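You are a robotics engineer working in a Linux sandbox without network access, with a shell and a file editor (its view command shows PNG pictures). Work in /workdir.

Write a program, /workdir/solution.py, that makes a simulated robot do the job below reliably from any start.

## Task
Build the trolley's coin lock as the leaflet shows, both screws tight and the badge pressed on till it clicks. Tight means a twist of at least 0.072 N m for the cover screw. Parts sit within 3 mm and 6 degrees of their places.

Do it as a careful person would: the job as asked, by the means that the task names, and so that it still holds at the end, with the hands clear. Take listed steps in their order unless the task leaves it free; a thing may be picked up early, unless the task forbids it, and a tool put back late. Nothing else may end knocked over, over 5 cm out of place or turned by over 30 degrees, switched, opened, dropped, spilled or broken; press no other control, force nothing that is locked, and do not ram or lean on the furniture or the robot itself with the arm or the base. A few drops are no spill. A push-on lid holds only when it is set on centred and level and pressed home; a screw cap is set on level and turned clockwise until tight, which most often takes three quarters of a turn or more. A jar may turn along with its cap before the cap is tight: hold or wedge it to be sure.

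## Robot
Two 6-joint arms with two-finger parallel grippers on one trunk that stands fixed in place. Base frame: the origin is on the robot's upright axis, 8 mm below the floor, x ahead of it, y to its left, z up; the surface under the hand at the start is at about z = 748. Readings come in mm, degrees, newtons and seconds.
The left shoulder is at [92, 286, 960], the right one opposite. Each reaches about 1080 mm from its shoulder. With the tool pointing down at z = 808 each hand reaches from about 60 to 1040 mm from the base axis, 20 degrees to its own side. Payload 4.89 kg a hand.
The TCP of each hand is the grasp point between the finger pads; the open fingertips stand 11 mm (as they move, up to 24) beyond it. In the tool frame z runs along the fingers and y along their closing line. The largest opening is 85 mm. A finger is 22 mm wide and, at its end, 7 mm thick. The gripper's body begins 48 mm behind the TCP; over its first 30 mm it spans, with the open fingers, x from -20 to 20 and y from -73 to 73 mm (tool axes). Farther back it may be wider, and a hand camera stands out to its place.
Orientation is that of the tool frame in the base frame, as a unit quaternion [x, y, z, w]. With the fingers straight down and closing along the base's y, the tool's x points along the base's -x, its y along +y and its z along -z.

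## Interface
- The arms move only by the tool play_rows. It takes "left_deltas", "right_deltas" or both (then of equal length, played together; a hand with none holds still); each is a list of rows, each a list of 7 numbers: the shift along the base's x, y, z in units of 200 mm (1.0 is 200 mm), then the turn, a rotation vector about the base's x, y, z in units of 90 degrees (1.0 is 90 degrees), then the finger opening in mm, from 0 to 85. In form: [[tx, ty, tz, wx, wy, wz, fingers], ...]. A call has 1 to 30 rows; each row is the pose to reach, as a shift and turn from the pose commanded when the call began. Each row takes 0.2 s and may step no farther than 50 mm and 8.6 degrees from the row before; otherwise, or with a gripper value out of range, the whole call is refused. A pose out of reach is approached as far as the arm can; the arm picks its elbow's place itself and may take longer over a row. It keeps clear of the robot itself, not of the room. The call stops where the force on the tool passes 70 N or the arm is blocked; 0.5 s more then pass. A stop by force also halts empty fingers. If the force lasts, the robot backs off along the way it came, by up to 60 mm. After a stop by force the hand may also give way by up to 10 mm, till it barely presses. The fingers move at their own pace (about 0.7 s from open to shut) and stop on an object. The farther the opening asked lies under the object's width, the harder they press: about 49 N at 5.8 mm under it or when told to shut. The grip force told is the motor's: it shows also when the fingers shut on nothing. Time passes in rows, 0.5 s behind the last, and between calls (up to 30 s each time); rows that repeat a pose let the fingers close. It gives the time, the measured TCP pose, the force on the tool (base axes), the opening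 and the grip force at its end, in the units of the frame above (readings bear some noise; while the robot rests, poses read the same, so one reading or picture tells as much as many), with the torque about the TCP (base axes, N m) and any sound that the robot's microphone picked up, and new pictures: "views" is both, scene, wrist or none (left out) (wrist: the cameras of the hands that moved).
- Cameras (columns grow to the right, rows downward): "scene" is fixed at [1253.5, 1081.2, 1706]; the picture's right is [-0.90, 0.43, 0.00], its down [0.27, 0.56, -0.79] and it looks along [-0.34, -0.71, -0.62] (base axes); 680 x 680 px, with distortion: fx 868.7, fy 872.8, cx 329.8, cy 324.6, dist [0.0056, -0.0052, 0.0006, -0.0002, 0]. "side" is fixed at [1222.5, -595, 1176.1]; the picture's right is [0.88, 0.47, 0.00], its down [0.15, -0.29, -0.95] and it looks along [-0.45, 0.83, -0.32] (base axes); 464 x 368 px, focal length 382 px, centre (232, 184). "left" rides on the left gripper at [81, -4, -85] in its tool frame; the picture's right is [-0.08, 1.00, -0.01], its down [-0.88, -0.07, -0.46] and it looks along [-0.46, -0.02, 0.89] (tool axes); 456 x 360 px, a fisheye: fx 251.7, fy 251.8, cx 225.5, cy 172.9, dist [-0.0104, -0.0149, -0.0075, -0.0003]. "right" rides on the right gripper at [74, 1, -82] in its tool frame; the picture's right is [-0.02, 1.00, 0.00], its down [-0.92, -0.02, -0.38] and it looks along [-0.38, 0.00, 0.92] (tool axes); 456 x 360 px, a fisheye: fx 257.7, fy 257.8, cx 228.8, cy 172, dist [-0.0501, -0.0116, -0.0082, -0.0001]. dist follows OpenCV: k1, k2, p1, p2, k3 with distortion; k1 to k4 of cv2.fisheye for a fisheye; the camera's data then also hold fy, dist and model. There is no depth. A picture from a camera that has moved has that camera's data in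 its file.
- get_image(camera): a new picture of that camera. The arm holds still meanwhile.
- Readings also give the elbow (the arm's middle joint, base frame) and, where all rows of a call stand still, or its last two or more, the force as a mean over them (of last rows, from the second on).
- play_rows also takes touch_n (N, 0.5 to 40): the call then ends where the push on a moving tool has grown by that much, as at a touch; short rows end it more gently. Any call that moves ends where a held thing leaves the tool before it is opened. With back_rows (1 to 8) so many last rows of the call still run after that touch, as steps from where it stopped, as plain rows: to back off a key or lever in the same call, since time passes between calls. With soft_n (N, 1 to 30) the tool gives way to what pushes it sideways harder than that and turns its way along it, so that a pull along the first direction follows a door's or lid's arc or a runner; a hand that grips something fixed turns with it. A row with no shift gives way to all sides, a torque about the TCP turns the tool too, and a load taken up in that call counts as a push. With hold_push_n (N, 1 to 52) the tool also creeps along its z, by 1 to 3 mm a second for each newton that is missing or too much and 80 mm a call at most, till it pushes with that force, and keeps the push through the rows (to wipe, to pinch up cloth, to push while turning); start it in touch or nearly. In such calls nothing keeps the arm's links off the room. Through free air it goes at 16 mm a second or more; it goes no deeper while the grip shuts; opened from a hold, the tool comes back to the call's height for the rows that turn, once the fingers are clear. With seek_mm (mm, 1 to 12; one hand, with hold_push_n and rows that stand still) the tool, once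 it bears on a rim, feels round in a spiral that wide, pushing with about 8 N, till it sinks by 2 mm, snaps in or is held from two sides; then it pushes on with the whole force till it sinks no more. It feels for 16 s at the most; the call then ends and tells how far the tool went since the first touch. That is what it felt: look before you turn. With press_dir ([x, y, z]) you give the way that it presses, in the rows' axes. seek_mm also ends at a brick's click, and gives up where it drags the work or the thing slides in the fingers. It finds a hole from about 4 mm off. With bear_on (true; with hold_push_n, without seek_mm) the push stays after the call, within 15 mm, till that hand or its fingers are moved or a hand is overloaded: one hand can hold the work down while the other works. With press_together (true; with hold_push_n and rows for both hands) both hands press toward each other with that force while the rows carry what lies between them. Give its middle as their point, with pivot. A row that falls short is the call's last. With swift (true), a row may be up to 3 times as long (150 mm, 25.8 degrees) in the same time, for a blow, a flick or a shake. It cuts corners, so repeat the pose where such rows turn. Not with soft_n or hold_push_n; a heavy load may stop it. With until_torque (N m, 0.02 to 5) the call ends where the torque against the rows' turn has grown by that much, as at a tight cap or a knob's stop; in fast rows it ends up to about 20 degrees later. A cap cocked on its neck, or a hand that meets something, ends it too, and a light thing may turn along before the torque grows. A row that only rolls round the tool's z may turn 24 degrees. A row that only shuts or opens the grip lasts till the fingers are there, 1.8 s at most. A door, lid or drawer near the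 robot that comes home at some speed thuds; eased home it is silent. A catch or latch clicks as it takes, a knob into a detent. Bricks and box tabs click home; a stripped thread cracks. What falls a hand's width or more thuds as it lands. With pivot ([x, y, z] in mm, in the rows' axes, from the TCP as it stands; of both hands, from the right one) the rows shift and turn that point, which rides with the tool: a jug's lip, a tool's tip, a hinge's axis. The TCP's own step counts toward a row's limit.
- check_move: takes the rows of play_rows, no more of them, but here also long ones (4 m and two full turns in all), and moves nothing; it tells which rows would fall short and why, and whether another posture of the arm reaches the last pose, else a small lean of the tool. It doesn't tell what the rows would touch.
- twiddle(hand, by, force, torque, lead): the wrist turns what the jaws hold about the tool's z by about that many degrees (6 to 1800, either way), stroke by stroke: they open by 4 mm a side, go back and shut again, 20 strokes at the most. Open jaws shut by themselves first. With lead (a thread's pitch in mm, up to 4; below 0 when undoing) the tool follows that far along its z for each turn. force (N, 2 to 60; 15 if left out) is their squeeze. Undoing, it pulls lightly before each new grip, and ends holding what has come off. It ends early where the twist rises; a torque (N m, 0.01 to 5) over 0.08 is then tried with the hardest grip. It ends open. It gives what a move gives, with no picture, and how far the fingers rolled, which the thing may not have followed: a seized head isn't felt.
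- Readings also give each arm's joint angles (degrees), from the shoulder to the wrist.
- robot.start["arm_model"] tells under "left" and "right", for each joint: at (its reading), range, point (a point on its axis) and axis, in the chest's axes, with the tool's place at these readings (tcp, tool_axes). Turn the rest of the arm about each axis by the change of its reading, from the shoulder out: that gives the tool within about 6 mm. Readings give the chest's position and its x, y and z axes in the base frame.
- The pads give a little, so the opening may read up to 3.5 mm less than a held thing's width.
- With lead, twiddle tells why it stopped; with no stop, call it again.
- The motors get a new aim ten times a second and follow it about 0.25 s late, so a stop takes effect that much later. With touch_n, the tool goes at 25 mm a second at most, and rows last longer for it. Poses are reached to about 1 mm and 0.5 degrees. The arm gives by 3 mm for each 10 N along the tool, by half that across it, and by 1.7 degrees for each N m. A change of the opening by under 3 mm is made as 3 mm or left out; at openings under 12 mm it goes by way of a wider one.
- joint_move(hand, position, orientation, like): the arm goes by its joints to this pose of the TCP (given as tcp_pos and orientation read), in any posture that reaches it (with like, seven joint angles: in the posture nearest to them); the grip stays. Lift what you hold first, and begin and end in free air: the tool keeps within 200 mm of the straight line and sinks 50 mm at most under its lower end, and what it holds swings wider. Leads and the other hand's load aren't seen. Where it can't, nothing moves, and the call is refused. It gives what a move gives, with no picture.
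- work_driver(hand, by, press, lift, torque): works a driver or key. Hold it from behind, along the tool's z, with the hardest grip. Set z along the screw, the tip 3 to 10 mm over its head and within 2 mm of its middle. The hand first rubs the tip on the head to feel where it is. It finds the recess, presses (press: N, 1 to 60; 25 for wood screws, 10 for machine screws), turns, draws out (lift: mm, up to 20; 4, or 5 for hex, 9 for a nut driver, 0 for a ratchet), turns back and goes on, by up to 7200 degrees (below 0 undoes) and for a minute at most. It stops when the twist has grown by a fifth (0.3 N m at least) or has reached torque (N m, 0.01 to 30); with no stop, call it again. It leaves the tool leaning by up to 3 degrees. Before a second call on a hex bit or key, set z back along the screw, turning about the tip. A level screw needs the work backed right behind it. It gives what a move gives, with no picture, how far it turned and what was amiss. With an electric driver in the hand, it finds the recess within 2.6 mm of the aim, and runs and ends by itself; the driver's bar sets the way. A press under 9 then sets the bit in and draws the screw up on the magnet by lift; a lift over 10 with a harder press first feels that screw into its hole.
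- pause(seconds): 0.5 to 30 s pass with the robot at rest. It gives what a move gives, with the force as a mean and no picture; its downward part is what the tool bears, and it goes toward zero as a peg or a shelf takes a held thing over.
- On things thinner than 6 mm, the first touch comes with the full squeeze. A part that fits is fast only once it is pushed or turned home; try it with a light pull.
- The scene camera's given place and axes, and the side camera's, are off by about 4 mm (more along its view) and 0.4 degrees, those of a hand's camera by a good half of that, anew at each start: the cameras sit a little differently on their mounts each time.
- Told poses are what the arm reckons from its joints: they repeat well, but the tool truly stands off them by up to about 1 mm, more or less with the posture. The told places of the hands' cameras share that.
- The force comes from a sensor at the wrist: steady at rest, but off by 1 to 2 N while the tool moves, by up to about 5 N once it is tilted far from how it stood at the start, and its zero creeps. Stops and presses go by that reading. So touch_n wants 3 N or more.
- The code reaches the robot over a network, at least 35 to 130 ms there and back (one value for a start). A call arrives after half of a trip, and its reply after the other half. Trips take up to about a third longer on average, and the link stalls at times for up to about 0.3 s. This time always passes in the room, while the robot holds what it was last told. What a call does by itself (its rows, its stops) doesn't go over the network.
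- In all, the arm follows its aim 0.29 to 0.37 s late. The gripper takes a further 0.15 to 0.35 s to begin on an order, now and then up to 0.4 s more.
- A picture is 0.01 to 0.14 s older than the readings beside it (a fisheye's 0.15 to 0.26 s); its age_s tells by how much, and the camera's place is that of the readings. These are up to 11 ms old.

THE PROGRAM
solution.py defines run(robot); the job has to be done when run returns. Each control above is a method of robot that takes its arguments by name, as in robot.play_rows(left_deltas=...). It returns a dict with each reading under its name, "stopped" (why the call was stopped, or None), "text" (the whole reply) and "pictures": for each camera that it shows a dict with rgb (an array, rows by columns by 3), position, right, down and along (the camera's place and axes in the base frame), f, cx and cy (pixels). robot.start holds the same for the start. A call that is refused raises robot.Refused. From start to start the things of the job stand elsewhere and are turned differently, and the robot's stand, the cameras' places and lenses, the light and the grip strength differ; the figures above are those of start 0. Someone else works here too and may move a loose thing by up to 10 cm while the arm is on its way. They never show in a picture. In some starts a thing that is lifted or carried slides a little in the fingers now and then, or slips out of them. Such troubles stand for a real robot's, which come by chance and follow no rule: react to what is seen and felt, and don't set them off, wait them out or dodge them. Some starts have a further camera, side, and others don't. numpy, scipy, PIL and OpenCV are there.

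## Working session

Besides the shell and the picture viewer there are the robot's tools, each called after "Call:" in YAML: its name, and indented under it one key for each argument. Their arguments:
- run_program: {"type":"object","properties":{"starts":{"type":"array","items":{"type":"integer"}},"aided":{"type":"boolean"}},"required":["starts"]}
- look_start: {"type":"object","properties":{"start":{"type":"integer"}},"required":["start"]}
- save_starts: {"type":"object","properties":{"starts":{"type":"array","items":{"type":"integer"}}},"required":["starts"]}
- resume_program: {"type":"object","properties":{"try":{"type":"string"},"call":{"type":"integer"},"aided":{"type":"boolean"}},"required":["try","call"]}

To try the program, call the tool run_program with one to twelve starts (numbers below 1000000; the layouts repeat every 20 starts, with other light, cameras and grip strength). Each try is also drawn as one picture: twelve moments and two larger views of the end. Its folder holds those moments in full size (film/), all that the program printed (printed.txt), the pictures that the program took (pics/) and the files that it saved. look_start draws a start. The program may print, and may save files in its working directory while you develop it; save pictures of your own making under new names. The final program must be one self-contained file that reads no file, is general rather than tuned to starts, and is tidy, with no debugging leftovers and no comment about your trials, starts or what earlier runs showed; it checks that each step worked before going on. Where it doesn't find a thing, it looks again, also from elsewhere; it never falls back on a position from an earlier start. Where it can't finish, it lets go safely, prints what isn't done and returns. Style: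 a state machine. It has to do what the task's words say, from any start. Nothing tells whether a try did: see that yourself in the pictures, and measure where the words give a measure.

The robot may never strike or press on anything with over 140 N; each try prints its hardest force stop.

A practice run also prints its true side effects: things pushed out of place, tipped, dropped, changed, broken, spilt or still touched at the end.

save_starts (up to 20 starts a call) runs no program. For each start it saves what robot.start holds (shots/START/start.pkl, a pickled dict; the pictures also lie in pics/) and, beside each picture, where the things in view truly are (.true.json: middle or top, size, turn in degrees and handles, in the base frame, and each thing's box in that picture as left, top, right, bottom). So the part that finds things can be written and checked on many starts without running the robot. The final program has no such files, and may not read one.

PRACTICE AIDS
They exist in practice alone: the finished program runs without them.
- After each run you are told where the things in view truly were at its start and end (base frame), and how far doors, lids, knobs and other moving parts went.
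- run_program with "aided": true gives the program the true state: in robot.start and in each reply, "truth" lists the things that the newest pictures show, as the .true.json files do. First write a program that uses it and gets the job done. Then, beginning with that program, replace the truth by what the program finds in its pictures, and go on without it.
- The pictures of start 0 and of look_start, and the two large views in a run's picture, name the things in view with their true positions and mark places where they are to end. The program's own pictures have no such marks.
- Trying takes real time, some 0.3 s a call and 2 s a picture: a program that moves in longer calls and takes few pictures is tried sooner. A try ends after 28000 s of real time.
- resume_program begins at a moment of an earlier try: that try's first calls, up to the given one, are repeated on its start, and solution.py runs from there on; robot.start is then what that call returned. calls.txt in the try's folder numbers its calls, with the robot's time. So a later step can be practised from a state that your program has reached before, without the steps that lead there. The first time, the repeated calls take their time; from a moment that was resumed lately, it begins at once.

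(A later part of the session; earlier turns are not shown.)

Call:
run_program:
  starts: [72,84,81,76,60,66,67,83,70,75]
  aided: true

```text
start 72: the program ran to its end; ended at 170 s after 53 calls; force stops 1, the hardest at 84 N; side effects: lock anchor is still touched; lock tools power is still touched; picture: runs/028_start72/film.png
truly, at the start (base frame, mm): coin drawer middle [1018.0, -88.0, 746.0], turned 94.0 degrees; locking slide middle [929.0, -153.0, 746.0], turned 124.0 degrees; chain anchor middle [794.0, 464.0, 746.0], turned -179.0 degrees; pawl buffer middle [882.0, 294.0, 749.0], turned 95.0 degrees; pawl middle [744.0, -50.0, 743.0], turned 77.0 degrees; pawl buffer middle [878.0, 339.0, 749.0], turned 95.0 degrees; pawl middle [836.0, -146.0, 743.0], turned -68.0 degrees; guide plate middle [830.0, -243.0, 743.0], turned 72.0 degrees; lock cover middle [795.0, 283.0, 752.0], turned 74.0 degrees; cover screw middle [890.0, 204.0, 758.0], turned 95.0 degrees; cover screw middle [886.0, 249.0, 758.0], turned 95.0 degrees; coin badge middle [752.0, -129.0, 744.0], turned -161.0 degrees; electric cross screwdriver middle [723.0, 398.0, 897.0], turned 95.0 degrees; way bar (green end pushed in: it drives in; red: o middle [728.0, 398.0, 847.0], slid to 5.0 (shut -5.0, open 5.0); leaflet middle [574.0, -68.0, 881.0], turned 100.0 degrees; cross screwdriver middle [713.0, 482.0, 839.0], turned 95.0 degrees
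truly, at the end (base frame, mm): coin drawer middle [1018.0, -88.0, 746.0], turned 94.0 degrees; locking slide middle [929.0, -153.0, 746.0], turned 124.0 degrees; chain anchor middle [855.0, 490.0, 836.0], turned 104.0 degrees; pawl buffer middle [882.0, 294.0, 749.0], turned 95.0 degrees; pawl middle [744.0, -50.0, 743.0], turned 77.0 degrees; pawl buffer middle [878.0, 339.0, 749.0], turned 95.0 degrees; pawl middle [836.0, -146.0, 743.0], turned -68.0 degrees; guide plate middle [830.0, -243.0, 743.0], turned 72.0 degrees; lock cover middle [795.0, 283.0, 752.0], turned 74.0 degrees; cover screw middle [890.0, 204.0, 758.0], turned 95.0 degrees; cover screw middle [886.0, 249.0, 758.0], turned 95.0 degrees; coin badge middle [752.0, -129.0, 744.0], turned -161.0 degrees; cross screwdriver middle [713.0, 483.0, 839.0], turned 95.0 degrees; way bar (green end pushed in: it drives in; red: o middle [718.0, 391.0, 846.0], slid to -5.0 (shut -5.0, open 5.0); electric cross screwdriver shaft middle [722.0, 397.0, 793.0], turned to -17.9 degrees (shut 0.0, open 360.0); electric cross screwdriver middle [719.0, 394.0, 897.0], turned 149.0 degrees
truly, parts that move: way bar (green end pushed in: it drives in; red: o slides from -5 (shut) to 5 (open) mm: 5 at the start, -5 to 5 on the way, -5 at the end; electric cross screwdriver shaft turns from 0 (shut) to 360 (open) degrees: 0 at the start, -17.9 to 0 on the way, -17.9 at the end
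Trouble: the left arm has no clear route
Trouble: the left arm has no clear route
Trouble: the left arm has no clear route
Trouble: the left arm has no clear route
Trouble: the left arm has no clear route
Trouble: the left arm has no clear route
Trouble: the left arm has no clear route
Trouble: the left arm has no clear route
Not done: seat the chain anchor, seat the locking slide, seat the pawl buffer, seat the pawl buffer, seat the pawl, seat the pawl, seat the guide plate, seat the coin drawer, seat the lock cover, seat the cover screw, seat the cover screw, seat the coin badge, tighten a cover screw, tighten a cover screw, press the badge on

start 84: the program ran to its end; ended at 392 s after 170 calls; force stops 0; side effects: none; picture: runs/028_start84/film.png
truly, at the start (base frame, mm): coin drawer middle [767.0, -278.0, 743.0], turned 69.0 degrees; locking slide middle [824.0, -218.0, 743.0], turned 88.0 degrees; chain anchor middle [866.0, -396.0, 743.0], turned 113.0 degrees; pawl buffer middle [922.0, 145.0, 747.0], turned 84.0 degrees; pawl middle [770.0, -235.0, 741.0], turned 71.0 degrees; pawl buffer middle [927.0, 189.0, 747.0], turned 84.0 degrees; pawl middle [889.0, -172.0, 741.0], turned 114.0 degrees; guide plate middle [862.0, -300.0, 741.0], turned 130.0 degrees; lock cover middle [747.0, 190.0, 749.0], turned 51.0 degrees; cover screw middle [912.0, 55.0, 755.0], turned 84.0 degrees; cover screw middle [917.0, 100.0, 755.0], turned 84.0 degrees; coin badge middle [1022.0, 232.0, 741.0], turned 85.0 degrees; leaflet middle [584.0, -163.0, 862.0], turned 85.0 degrees; electric cross screwdriver middle [787.0, 278.0, 895.0], turned 84.0 degrees; way bar (green end pushed in: it drives in; red: o middle [792.0, 277.0, 844.0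], slid to 5.0 (shut -5.0, open 5.0); cross screwdriver middle [795.0, 363.0, 837.0], turned 84.0 degrees
truly, at the end (base frame, mm): coin drawer middle [767.0, -278.0, 743.0], turned 69.0 degrees; locking slide middle [779.0, -40.0, 798.0], turned -96.0 degrees; chain anchor middle [735.0, -35.0, 798.0], turned 83.0 degrees; pawl buffer middle [765.0, -60.0, 799.0], turned 6.0 degrees; pawl middle [770.0, -235.0, 741.0], turned 71.0 degrees; pawl buffer middle [769.0, -18.0, 799.0], turned 99.0 degrees; pawl middle [889.0, -172.0, 741.0], turned 114.0 degrees; guide plate middle [862.0, -300.0, 741.0], turned 130.0 degrees; lock cover middle [747.0, 190.0, 749.0], turned 51.0 degrees; cover screw middle [912.0, 55.0, 755.0], turned 84.0 degrees; cover screw middle [917.0, 100.0, 755.0], turned 84.0 degrees; coin badge middle [1022.0, 232.0, 741.0], turned 85.0 degrees; stock carton middle [500.0, -533.0, 791.0], turned 82.0 degrees; stock carton middle [582.0, 483.0, 779.0], turned 99.0 degrees; electric cross screwdriver middle [787.0, 278.0, 895.0], turned 84.0 degrees; cross screwdriver middle [795.0, 363.0, 837.0], turned 84.0 degrees
truly, parts that move: way bar (green end pushed in: it drives in; red: o slides from -5 (shut) to 5 (open) mm: 5 at the start, 5 to 5 on the way, 5 at the end; electric cross screwdriver shaft turns from 0 (shut) to 360 (open) degrees: 0 at the start, 0 to 0 on the way, 0 at the end
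Trouble: there is no way to take the pawl
Trouble: there is no way to take the pawl
Trouble: there is no way to take the pawl
Trouble: there is no way to take the pawl
Trouble: there is no way to take the pawl
Trouble: there is no way to take the pawl
Trouble: there is no way to take the pawl
Trouble: the pawl couldn't be brought to its place
Not done: seat the pawl, seat the pawl, seat the guide plate, seat the coin drawer, seat the lock cover, seat the cover screw, seat the cover screw, seat the coin badge, tighten a cover screw, tighten a cover screw, press the badge on

start 81: the program ran to its end; ended at 408 s after 184 calls; force stops 0; side effects: none; picture: runs/028_start81/film.png
truly, at the start (base frame, mm): coin drawer middle [894.0, 43.0, 742.0], turned 69.0 degrees; locking slide middle [816.0, 45.0, 742.0], turned -47.0 degrees; chain anchor middle [1014.0, -37.0, 742.0], turned 74.0 degrees; pawl buffer middle [840.0, 408.0, 746.0], turned 102.0 degrees; pawl middle [937.0, -61.0, 740.0], turned -80.0 degrees; pawl buffer middle [830.0, 452.0, 746.0], turned 102.0 degrees; pawl middle [824.0, -67.0, 740.0], turned 94.0 degrees; guide plate middle [780.0, -149.0, 740.0], turned 124.0 degrees; lock cover middle [618.0, 386.0, 749.0], turned 104.0 degrees; cover screw middle [858.0, 320.0, 755.0], turned 102.0 degrees; cover screw middle [849.0, 364.0, 755.0], turned 102.0 degrees; coin badge middle [941.0, 494.0, 740.0], turned 131.0 degrees; electric cross screwdriver middle [670.0, 492.0, 894.0], turned 102.0 degrees; way bar (green end pushed in: it drives in; red: o middle [674.0, 493.0, 843.0], slid to 5.0 (shut -5.0, open 5.0); cross screwdriver middle [650.0, 575.0, 836.0], turned 102.0 degrees; electric cross screwdriver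 shaft middle [669.0, 492.0, 790.0], turned to 0.0 degrees (shut 0.0, open 360.0)
truly, at the end (base frame, mm): coin drawer middle [894.0, 43.0, 742.0], turned 69.0 degrees; locking slide middle [762.0, 187.0, 797.0], turned -78.0 degrees; chain anchor middle [718.0, 178.0, 797.0], turned 102.0 degrees; pawl buffer middle [755.0, 164.0, 798.0], turned 177.0 degrees; pawl middle [937.0, -61.0, 740.0], turned -80.0 degrees; pawl buffer middle [746.0, 205.0, 798.0], turned 178.0 degrees; pawl middle [824.0, -67.0, 740.0], turned 94.0 degrees; guide plate middle [780.0, -149.0, 740.0], turned 124.0 degrees; lock cover middle [618.0, 386.0, 749.0], turned 104.0 degrees; cover screw middle [858.0, 320.0, 755.0], turned 102.0 degrees; cover screw middle [849.0, 364.0, 755.0], turned 102.0 degrees; coin badge middle [941.0, 494.0, 740.0], turned 131.0 degrees; electric cross screwdriver middle [670.0, 492.0, 894.0], turned 102.0 degrees; cross screwdriver middle [650.0, 575.0, 836.0], turned 102.0 degrees; way bar (green end pushed in: it drives in; red: o middle [674.0, 493.0, 843.0], slid to 5.0 (shut -5.0, open 5.0); electric cross screwdriver shaft middle [669.0, 492.0, 790.0], turned to 0.0 degrees (shut 0.0, open 360.0)
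truly, parts that move: way bar (green end pushed in: it drives in; red: o slides from -5 (shut) to 5 (open) mm: 5 at the start, 5 to 5 on the way, 5 at the end; electric cross screwdriver shaft turns from 0 (shut) to 360 (open) degrees: 0 at the start, 0 to 0 on the way, 0 at the end
Trouble: there is no way to take the pawl
Trouble: there is no way to take the pawl
Trouble: there is no way to take the pawl
Trouble: there is no way to take the pawl
Trouble: there is no way to take the pawl
Trouble: there is no way to take the pawl
Trouble: there is no way to take the pawl
Trouble: the pawl couldn't be brought to its place
Not done: seat the pawl, seat the pawl, seat the guide plate, seat the coin drawer, seat the lock cover, seat the cover screw, seat the cover screw, seat the coin badge, tighten a cover screw, tighten a cover screw, press the badge on

start 76: the program ran to its end; ended at 409 s after 197 calls; force stops 0; side effects: none; picture: runs/028_start76/film.png
truly, at the start (base frame, mm): coin drawer middle [907.0, -189.0, 750.0], turned 98.0 degrees; locking slide middle [803.0, -317.0, 750.0], turned 84.0 degrees; chain anchor middle [825.0, -398.0, 750.0], turned 67.0 degrees; pawl buffer middle [919.0, 116.0, 754.0], turned 82.0 degrees; pawl middle [738.0, -212.0, 748.0], turned 45.0 degrees; pawl buffer middle [925.0, 161.0, 754.0], turned 82.0 degrees; pawl middle [714.0, -250.0, 748.0], turned 116.0 degrees; guide plate middle [746.0, -354.0, 748.0], turned 51.0 degrees; lock cover middle [688.0, 140.0, 757.0], turned 62.0 degrees; cover screw middle [906.0, 27.0, 762.0], turned 82.0 degrees; cover screw middle [912.0, 72.0, 762.0], turned 82.0 degrees; coin badge middle [864.0, 165.0, 748.0], turned 72.0 degrees; leaflet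 middle [518.0, -223.0, 866.0], turned 80.0 degrees; electric cross screwdriver middle [789.0, 254.0, 902.0], turned 82.0 degrees; way bar (green end pushed in: it drives in; red: o middle [793.0, 254.0, 851.0], slid to 5.0 (shut -5.0, open 5.0); cross screwdriver middle [799.0, 339.0, 844.0], turned 82.0 degrees
truly, at the end (base frame, mm): coin drawer middle [907.0, -189.0, 750.0], turned 98.0 degrees; locking slide middle [769.0, -64.0, 805.0], turned -99.0 degrees; chain anchor middle [725.0, -57.0, 805.0], turned 81.0 degrees; pawl buffer middle [754.0, -83.0, 806.0], turned 22.0 degrees; pawl middle [738.0, -212.0, 748.0], turned 45.0 degrees; pawl buffer middle [760.0, -41.0, 806.0], turned 81.0 degrees; pawl middle [769.0, -51.0, 808.0], turned 82.0 degrees; guide plate middle [746.0, -354.0, 748.0], turned 51.0 degrees; lock cover middle [688.0, 140.0, 757.0], turned 62.0 degrees; cover screw middle [906.0, 27.0, 762.0], turned 82.0 degrees; cover screw middle [912.0, 72.0, 762.0], turned 82.0 degrees; coin badge middle [864.0, 165.0, 748.0], turned 72.0 degrees; stock carton middle [470.0, -533.0, 801.0], turned 77.0 degrees; leaflet middle [518.0, -223.0, 866.0], turned 80.0 degrees; stock carton middle [632.0, 465.0, 783.0], turned 73.0 degrees; electric cross screwdriver middle [789.0, 254.0, 902.0], turned 82.0 degrees
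truly, parts that move: way bar (green end pushed in: it drives in; red: o slides from -5 (shut) to 5 (open) mm: 5 at the start, 5 to 5 on the way, 5 at the end; electric cross screwdriver shaft turns from 0 (shut) to 360 (open) degrees: 0 at the start, 0 to 0 on the way, 0 at the end
Trouble: the chain anchor wasn't gripped
Trouble: there is no way to take the pawl
Trouble: there is no way to take the pawl
Trouble: there is no way to take the pawl
Trouble: there is no way to take the pawl
Trouble: there is no way to take the pawl
Trouble: there is no way to take the pawl
Trouble: there is no way to take the pawl
Trouble: the pawl couldn't be brought to its place
Not done: seat the pawl, seat the guide plate, seat the coin drawer, seat the lock cover, seat the cover screw, seat the cover screw, seat the coin badge, tighten a cover screw, tighten a cover screw, press the badge on

start 60: the program ran to its end; ended at 451 s after 218 calls; force stops 0; side effects: none; picture: runs/028_start60/film.png
truly, at the start (base frame, mm): coin drawer middle [959.0, 123.0, 755.0], turned 57.0 degrees; locking slide middle [974.0, 72.0, 755.0], turned 84.0 degrees; chain anchor middle [937.0, -58.0, 755.0], turned 61.0 degrees; pawl buffer middle [827.0, 401.0, 759.0], turned 100.0 degrees; pawl middle [882.0, 110.0, 753.0], turned 105.0 degrees; pawl buffer middle [819.0, 445.0, 759.0], turned 100.0 degrees; pawl middle [724.0, 0.0, 753.0], turned 93.0 degrees; guide plate middle [834.0, -32.0, 753.0], turned 130.0 degrees; lock cover middle [695.0, 397.0, 762.0], turned 112.0 degrees; cover screw middle [844.0, 313.0, 767.0], turned 100.0 degrees; cover screw middle [835.0, 357.0, 767.0], turned 100.0 degrees; coin badge middle [912.0, 429.0, 753.0], turned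 130.0 degrees; electric cross screwdriver middle [659.0, 490.0, 907.0], turned 100.0 degrees; way bar (green end pushed in: it drives in; red: o middle [664.0, 490.0, 856.0], slid to 5.0 (shut -5.0, open 5.0); leaflet middle [561.0, -4.0, 886.0], turned 105.0 degrees; cross screwdriver middle [642.0, 573.0, 849.0], turned 100.0 degrees
truly, at the end (base frame, mm): coin drawer middle [959.0, 123.0, 755.0], turned 57.0 degrees; locking slide middle [744.0, 183.0, 810.0], turned -79.0 degrees; chain anchor middle [700.0, 174.0, 810.0], turned 101.0 degrees; pawl buffer middle [728.0, 201.0, 811.0], turned 175.0 degrees; pawl middle [740.0, 194.0, 813.0], turned 100.0 degrees; pawl buffer middle [735.0, 159.0, 811.0], turned 161.0 degrees; pawl middle [724.0, 0.0, 753.0], turned 93.0 degrees; guide plate middle [834.0, -32.0, 753.0], turned 130.0 degrees; lock cover middle [695.0, 397.0, 762.0], turned 112.0 degrees; cover screw middle [844.0, 313.0, 767.0], turned 100.0 degrees; cover screw middle [835.0, 357.0, 767.0], turned 100.0 degrees; coin badge middle [912.0, 429.0, 753.0], turned 130.0 degrees; electric cross screwdriver middle [659.0, 490.0, 907.0], turned 100.0 degrees; cross screwdriver middle [642.0, 573.0, 849.0], turned 100.0 degrees; way bar (green end pushed in: it drives in; red: o middle [664.0, 490.0, 856.0], slid to 5.0 (shut -5.0, open 5.0); stock carton middle [585.0, -382.0, 803.0], turned 100.0 degrees
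truly, parts that move: way bar (green end pushed in: it drives in; red: o slides from -5 (shut) to 5 (open) mm: 5 at the start, 5 to 5 on the way, 5 at the end; electric cross screwdriver shaft turns from 0 (shut) to 360 (open) degrees: 0 at the start, 0 to 0 on the way, 0 at the end
Trouble: there is no way to take the pawl
Trouble: there is no way to take the pawl
Trouble: there is no way to take the pawl
Trouble: there is no way to take the pawl
Trouble: there is no way to take the pawl
Trouble: there is no way to take the pawl
Trouble: there is no way to take the pawl
Trouble: the pawl couldn't be brought to its place
Not done: seat the pawl, seat the guide plate, seat the coin drawer, seat the lock cover, seat the cover screw, seat the cover screw, seat the coin badge, tighten a cover screw, tighten a cover screw, press the badge on

start 66: the program ran to its end; ended at 397 s after 198 calls; force stops 0; side effects: none; picture: runs/028_start66/film.png
truly, at the start (base frame, mm): coin drawer middle [976.0, -20.0, 752.0], turned 100.0 degrees; locking slide middle [988.0, -81.0, 752.0], turned 95.0 degrees; chain anchor middle [889.0, -151.0, 752.0], turned 101.0 degrees; pawl buffer middle [883.0, 292.0, 755.0], turned 93.0 degrees; pawl middle [792.0, -95.0, 749.0], turned 114.0 degrees; pawl buffer middle [881.0, 337.0, 755.0], turned 93.0 degrees; pawl middle [886.0, -192.0, 749.0], turned 89.0 degrees; guide plate middle [818.0, -187.0, 749.0], turned 115.0 degrees; lock cover middle [642.0, 224.0, 758.0], turned 114.0 degrees; cover screw middle [889.0, 202.0, 764.0], turned 93.0 degrees; cover screw middle [886.0, 247.0, 764.0], turned 93.0 degrees; coin badge middle [870.0, 390.0, 750.0], turned 74.0 degrees; electric cross screwdriver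 middle [728.0, 401.0, 903.0], turned 93.0 degrees; leaflet middle [598.0, -66.0, 873.0], turned 106.0 degrees; way bar (green end pushed in: it drives in; red: o middle [733.0, 401.0, 853.0], slid to 5.0 (shut -5.0, open 5.0); cross screwdriver middle [721.0, 486.0, 845.0], turned 93.0 degrees
truly, at the end (base frame, mm): coin drawer middle [976.0, -20.0, 752.0], turned 100.0 degrees; locking slide middle [773.0, 86.0, 807.0], turned 93.0 degrees; chain anchor middle [729.0, 83.0, 807.0], turned 94.0 degrees; pawl buffer middle [762.0, 64.0, 807.0], turned 108.0 degrees; pawl middle [792.0, -95.0, 749.0], turned 114.0 degrees; pawl buffer middle [760.0, 106.0, 807.0], turned -4.0 degrees; pawl middle [886.0, -192.0, 749.0], turned 89.0 degrees; guide plate middle [818.0, -187.0, 749.0], turned 115.0 degrees; lock cover middle [642.0, 224.0, 758.0], turned 114.0 degrees; cover screw middle [889.0, 202.0, 764.0], turned 93.0 degrees; cover screw middle [886.0, 247.0, 764.0], turned 93.0 degrees; coin badge middle [870.0, 390.0, 750.0], turned 74.0 degrees; electric cross screwdriver middle [728.0, 401.0, 903.0], turned 93.0 degrees; stock carton middle [567.0, -445.0, 798.0], turned 84.0 degrees; cross screwdriver middle [721.0, 486.0, 845.0], turned 93.0 degrees; stock carton middle [490.0, 555.0, 786.0], turned 98.0 degrees
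truly, parts that move: way bar (green end pushed in: it drives in; red: o slides from -5 (shut) to 5 (open) mm: 5 at the start, 5 to 5 on the way, 5 at the end; electric cross screwdriver shaft turns from 0 (shut) to 360 (open) degrees: 0 at the start, 0 to 0 on the way, 0 at the end
Trouble: the pawl buffer doesn't sit in its place
Trouble: there is no way to take the pawl
Trouble: there is no way to take the pawl
Trouble: there is no way to take the pawl
Trouble: there is no way to take the pawl
Trouble: there is no way to take the pawl
Trouble: there is no way to take the pawl
Trouble: there is no way to take the pawl
Trouble: the pawl couldn't be brought to its place
Not done: seat the pawl, seat the pawl, seat the guide plate, seat the coin drawer, seat the lock cover, seat the cover screw, seat the cover screw, seat the coin badge, tighten a cover screw, tighten a cover screw, press the badge on

start 67: the program ran to its end; ended at 439 s after 201 calls; force stops 0; side effects: none; picture: runs/028_start67/film.png
truly, at the start (base frame, mm): coin drawer middle [726.0, -245.0, 738.0], turned 89.0 degrees; locking slide middle [799.0, -302.0, 738.0], turned 92.0 degrees; chain anchor middle [950.0, -333.0, 738.0], turned 67.0 degrees; pawl buffer middle [896.0, 143.0, 741.0], turned 85.0 degrees; pawl middle [817.0, -180.0, 736.0], turned 98.0 degrees; pawl buffer middle [899.0, 188.0, 741.0], turned 85.0 degrees; pawl middle [748.0, -191.0, 736.0], turned 109.0 degrees; guide plate middle [753.0, -377.0, 735.0], turned 75.0 degrees; lock cover middle [731.0, 169.0, 744.0], turned 77.0 degrees; cover screw middle [888.0, 53.0, 750.0], turned 85.0 degrees; cover screw middle [892.0, 98.0, 750.0], turned 85.0 degrees; coin badge middle [1021.0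, 196.0, 736.0], turned 95.0 degrees; electric cross screwdriver middle [757.0, 272.0, 889.0], turned 85.0 degrees; way bar (green end pushed in: it drives in; red: o middle [761.0, 272.0, 839.0], slid to 5.0 (shut -5.0, open 5.0); cross screwdriver middle [761.0, 357.0, 831.0], turned 85.0 degrees; leaflet middle [521.0, -91.0, 866.0], turned 85.0 degrees
truly, at the end (base frame, mm): coin drawer middle [726.0, -245.0, 738.0], turned 89.0 degrees; locking slide middle [757.0, -47.0, 793.0], turned 85.0 degrees; chain anchor middle [714.0, -43.0, 793.0], turned 85.0 degrees; pawl buffer middle [744.0, -67.0, 793.0], turned 70.0 degrees; pawl middle [817.0, -180.0, 736.0], turned 98.0 degrees; pawl buffer middle [748.0, -25.0, 793.0], turned -3.0 degrees; pawl middle [756.0, -34.0, 796.0], turned 85.0 degrees; guide plate middle [753.0, -377.0, 735.0], turned 75.0 degrees; lock cover middle [731.0, 169.0, 744.0], turned 77.0 degrees; cover screw middle [888.0, 53.0, 750.0], turned 85.0 degrees; cover screw middle [892.0, 98.0, 750.0], turned 85.0 degrees; coin badge middle [1021.0, 196.0, 736.0], turned 95.0 degrees; stock carton middle [448.0, -551.0, 784.0], turned 90.0 degrees; stock carton middle [570.0, 484.0, 769.0], turned 60.0 degrees; electric cross screwdriver middle [757.0, 272.0, 889.0], turned 85.0 degrees; cross screwdriver middle [761.0, 357.0, 831.0], turned 85.0 degrees
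truly, parts that move: way bar (green end pushed in: it drives in; red: o slides from -5 (shut) to 5 (open) mm: 5 at the start, 5 to 5 on the way, 5 at the end; electric cross screwdriver shaft turns from 0 (shut) to 360 (open) degrees: 0 at the start, 0 to 0 on the way, 0 at the end
Trouble: there is no way to take the pawl
Trouble: there is no way to take the pawl
Trouble: there is no way to take the pawl
Trouble: there is no way to take the pawl
Trouble: there is no way to take the pawl
Trouble: there is no way to take the pawl
Trouble: there is no way to take the pawl
Trouble: the pawl couldn't be brought to its place
Not done: seat the pawl, seat the guide plate, seat the coin drawer, seat the lock cover, seat the cover screw, seat the cover screw, seat the coin badge, tighten a cover screw, tighten a cover screw, press the badge on

start 83: the program ran to its end; ended at 438 s after 202 calls; force stops 0; side effects: none; picture: runs/028_start83/film.png
truly, at the start (base frame, mm): coin drawer middle [1004.0, -11.0, 755.0], turned 117.0 degrees; locking slide middle [896.0, -157.0, 755.0], turned 60.0 degrees; chain anchor middle [988.0, -202.0, 755.0], turned 72.0 degrees; pawl buffer middle [892.0, 238.0, 758.0], turned 91.0 degrees; pawl middle [790.0, -108.0, 752.0], turned 105.0 degrees; pawl buffer middle [891.0, 283.0, 758.0], turned 91.0 degrees; pawl middle [861.0, -214.0, 752.0], turned 72.0 degrees; guide plate middle [799.0, -317.0, 752.0], turned 74.0 degrees; lock cover middle [649.0, 248.0, 761.0], turned 96.0 degrees; cover screw middle [894.0, 148.0, 767.0], turned 91.0 degrees; cover screw middle [893.0, 193.0, 767.0], turned 91.0 degrees; coin badge middle [976.0, 346.0, 753.0], turned 70.0 degrees; electric cross screwdriver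 middle [741.0, 353.0, 906.0], turned 91.0 degrees; stock carton middle [556.0, -428.0, 801.0], turned 37.0 degrees; way bar (green end pushed in: it drives in; red: o middle [745.0, 353.0, 856.0], slid to 5.0 (shut -5.0, open 5.0); leaflet middle [594.0, -50.0, 884.0], turned 100.0 degrees
truly, at the end (base frame, mm): coin drawer middle [1004.0, -11.0, 755.0], turned 117.0 degrees; locking slide middle [774.0, 35.0, 810.0], turned -89.0 degrees; chain anchor middle [730.0, 35.0, 810.0], turned 93.0 degrees; pawl buffer middle [762.0, 14.0, 810.0], turned -132.0 degrees; pawl middle [790.0, -108.0, 752.0], turned 105.0 degrees; pawl buffer middle [761.0, 56.0, 810.0], turned 166.0 degrees; pawl middle [861.0, -214.0, 752.0], turned 72.0 degrees; guide plate middle [799.0, -317.0, 752.0], turned 74.0 degrees; lock cover middle [649.0, 248.0, 761.0], turned 96.0 degrees; cover screw middle [894.0, 148.0, 767.0], turned 91.0 degrees; cover screw middle [893.0, 193.0, 767.0], turned 91.0 degrees; coin badge middle [976.0, 346.0, 753.0], turned 70.0 degrees; stock carton middle [556.0, -428.0, 801.0], turned 37.0 degrees; electric cross screwdriver middle [741.0, 353.0, 906.0], turned 91.0 degrees; stock carton middle [550.0, 486.0, 786.0], turned 116.0 degrees; cross screwdriver middle [737.0, 438.0, 848.0], turned 91.0 degrees
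truly, parts that move: way bar (green end pushed in: it drives in; red: o slides from -5 (shut) to 5 (open) mm: 5 at the start, 5 to 5 on the way, 5 at the end; electric cross screwdriver shaft turns from 0 (shut) to 360 (open) degrees: 0 at the start, 0 to 0 on the way, 0 at the end
Trouble: the pawl buffer doesn't sit in its place
Trouble: there is no way to take the pawl
Trouble: there is no way to take the pawl
Trouble: there is no way to take the pawl
Trouble: there is no way to take the pawl
Trouble: there is no way to take the pawl
Trouble: there is no way to take the pawl
Trouble: there is no way to take the pawl
Trouble: the pawl couldn't be brought to its place
Not done: seat the pawl, seat the pawl, seat the guide plate, seat the coin drawer, seat the lock cover, seat the cover screw, seat the cover screw, seat the coin badge, tighten a cover screw, tighten a cover screw, press the badge on

start 70: the program ran to its end; ended at 423 s after 202 calls; force stops 0; side effects: none; picture: runs/028_start70/film.png
truly, at the start (base frame, mm): coin drawer middle [878.0, -229.0, 747.0], turned 61.0 degrees; locking slide middle [982.0, -228.0, 747.0], turned 51.0 degrees; chain anchor middle [808.0, -374.0, 747.0], turned 71.0 degrees; pawl buffer middle [903.0, 129.0, 750.0], turned 83.0 degrees; pawl middle [781.0, -239.0, 745.0], turned 89.0 degrees; pawl buffer middle [908.0, 173.0, 750.0], turned 83.0 degrees; pawl middle [784.0, -301.0, 745.0], turned 91.0 degrees; guide plate middle [953.0, 275.0, 744.0], turned 91.0 degrees; lock cover middle [687.0, 157.0, 753.0], turned 93.0 degrees; cover screw middle [892.0, 39.0, 759.0], turned 83.0 degrees; cover screw middle [897.0, 84.0, 759.0], turned 83.0 degrees; coin badge middle [724.0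, -423.0, 745.0], turned 8.0 degrees; stock carton middle [488.0, -496.0, 794.0], turned 72.0 degrees; leaflet middle [586.0, -102.0, 873.0], turned 86.0 degrees; electric cross screwdriver middle [769.0, 263.0, 898.0], turned 83.0 degrees; way bar (green end pushed in: it drives in; red: o middle [773.0, 262.0, 848.0], slid to 5.0 (shut -5.0, open 5.0)
truly, at the end (base frame, mm): coin drawer middle [878.0, -229.0, 747.0], turned 61.0 degrees; locking slide middle [758.0, -56.0, 802.0], turned 83.0 degrees; chain anchor middle [714.0, -51.0, 802.0], turned 83.0 degrees; pawl buffer middle [744.0, -75.0, 802.0], turned 155.0 degrees; pawl middle [781.0, -239.0, 745.0], turned 89.0 degrees; pawl buffer middle [748.0, -33.0, 802.0], turned 144.0 degrees; pawl middle [758.0, -43.0, 805.0], turned 84.0 degrees; guide plate middle [953.0, 275.0, 744.0], turned 91.0 degrees; lock cover middle [687.0, 157.0, 753.0], turned 93.0 degrees; cover screw middle [892.0, 39.0, 759.0], turned 83.0 degrees; cover screw middle [897.0, 84.0, 759.0], turned 83.0 degrees; coin badge middle [724.0, -423.0, 745.0], turned 8.0 degrees; stock carton middle [488.0, -496.0, 794.0], turned 72.0 degrees; stock carton middle [611.0, 476.0, 779.0], turned 91.0 degrees; electric cross screwdriver middle [769.0, 263.0, 898.0], turned 83.0 degrees; cross screwdriver middle [776.0, 347.0, 840.0], turned 83.0 degrees
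truly, parts that move: way bar (green end pushed in: it drives in; red: o slides from -5 (shut) to 5 (open) mm: 5 at the start, 5 to 5 on the way, 5 at the end; electric cross screwdriver shaft turns from 0 (shut) to 360 (open) degrees: 0 at the start, 0 to 0 on the way, 0 at the end
Trouble: there is no way to take the pawl
Trouble: there is no way to take the pawl
Trouble: there is no way to take the pawl
Trouble: there is no way to take the pawl
Trouble: there is no way to take the pawl
Trouble: there is no way to take the pawl
Trouble: there is no way to take the pawl
Trouble: the pawl couldn't be brought to its place
Not done: seat the pawl, seat the guide plate, seat the coin drawer, seat the lock cover, seat the cover screw, seat the cover screw, seat the coin badge, tighten a cover screw, tighten a cover screw, press the badge on

start 75: the program ran to its end; ended at 588 s after 278 calls; force stops 0; side effects: none; picture: runs/028_start75/film.png
truly, at the start (base frame, mm): coin drawer middle [872.0, -172.0, 754.0], turned 66.0 degrees; locking slide middle [846.0, -369.0, 754.0], turned 68.0 degrees; chain anchor middle [807.0, 119.0, 754.0], turned 180.0 degrees; pawl buffer middle [903.0, 109.0, 758.0], turned 82.0 degrees; pawl middle [935.0, -288.0, 752.0], turned 39.0 degrees; pawl buffer middle [909.0, 154.0, 758.0], turned 82.0 degrees; pawl middle [782.0, -262.0, 752.0], turned 84.0 degrees; guide plate middle [700.0, -359.0, 752.0], turned 80.0 degrees; lock cover middle [684.0, 135.0, 761.0], turned 68.0 degrees; cover screw middle [891.0, 20.0, 766.0], turned 82.0 degrees; cover screw middle [897.0, 64.0, 766.0], turned 82.0 degrees; coin badge middle [718.0, -255.0, 752.0], turned -43.0 degrees; electric cross screwdriver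 middle [771.0, 245.0, 906.0], turned 82.0 degrees; way bar (green end pushed in: it drives in; red: o middle [776.0, 245.0, 855.0], slid to 5.0 (shut -5.0, open 5.0); leaflet middle [550.0, -166.0, 890.0], turned 80.0 degrees; stock carton middle [421.0, -520.0, 799.0], turned 82.0 degrees
truly, at the end (base frame, mm): coin drawer middle [872.0, -172.0, 754.0], turned 66.0 degrees; locking slide middle [756.0, -73.0, 809.0], turned -98.0 degrees; chain anchor middle [712.0, -67.0, 809.0], turned 82.0 degrees; pawl buffer middle [786.0, -47.0, 751.0], turned 132.0 degrees; pawl middle [935.0, -288.0, 752.0], turned 39.0 degrees; pawl buffer middle [746.0, -50.0, 810.0], turned 146.0 degrees; pawl middle [782.0, -262.0, 752.0], turned 84.0 degrees; guide plate middle [700.0, -359.0, 752.0], turned 80.0 degrees; lock cover middle [642.0, 211.0, 761.0], turned 67.0 degrees; cover screw middle [891.0, 20.0, 766.0], turned 82.0 degrees; cover screw middle [897.0, 64.0, 766.0], turned 82.0 degrees; coin badge middle [718.0, -255.0, 752.0], turned -43.0 degrees; stock carton middle [421.0, -520.0, 799.0], turned 82.0 degrees; stock carton middle [602.0, 458.0, 786.0], turned 86.0 degrees; electric cross screwdriver middle [771.0, 245.0, 906.0], turned 82.0 degrees; leaflet middle [552.0, -167.0, 890.0], turned 81.0 degrees
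truly, parts that move: way bar (green end pushed in: it drives in; red: o slides from -5 (shut) to 5 (open) mm: 5 at the start, 5 to 5 on the way, 5 at the end; electric cross screwdriver shaft turns from 0 (shut) to 360 (open) degrees: 0 at the start, 0 to 0 on the way, 0 at the end
Trouble: what the left hand held slipped out
Trouble: there is no way to take the pawl buffer
Trouble: there is no way to take the pawl buffer
Trouble: the pawl buffer couldn't be brought to its place
Not done: seat the pawl buffer, seat the pawl, seat the pawl, seat the guide plate, seat the coin drawer, seat the lock cover, seat the cover screw, seat the cover screw, seat the coin badge, tighten a cover screw, tighten a cover screw, press the badge on
```

```bash
cd /workdir && wc -l src/*.py
```

```text
   19 src/_head.py
   82 src/a_geometry.py
  155 src/b_shapes.py
   64 src/c_kinematics.py
  168 src/d_view.py
  102 src/d_vsearch.py
   54 src/e_things.py
  119 src/f_room.py
  158 src/g_arm.py
  103 src/h_parts.py
  187 src/i_grasps.py
  215 src/j_bench.py
  181 src/k_hands.py
  258 src/m_job.py
 1865 total
```

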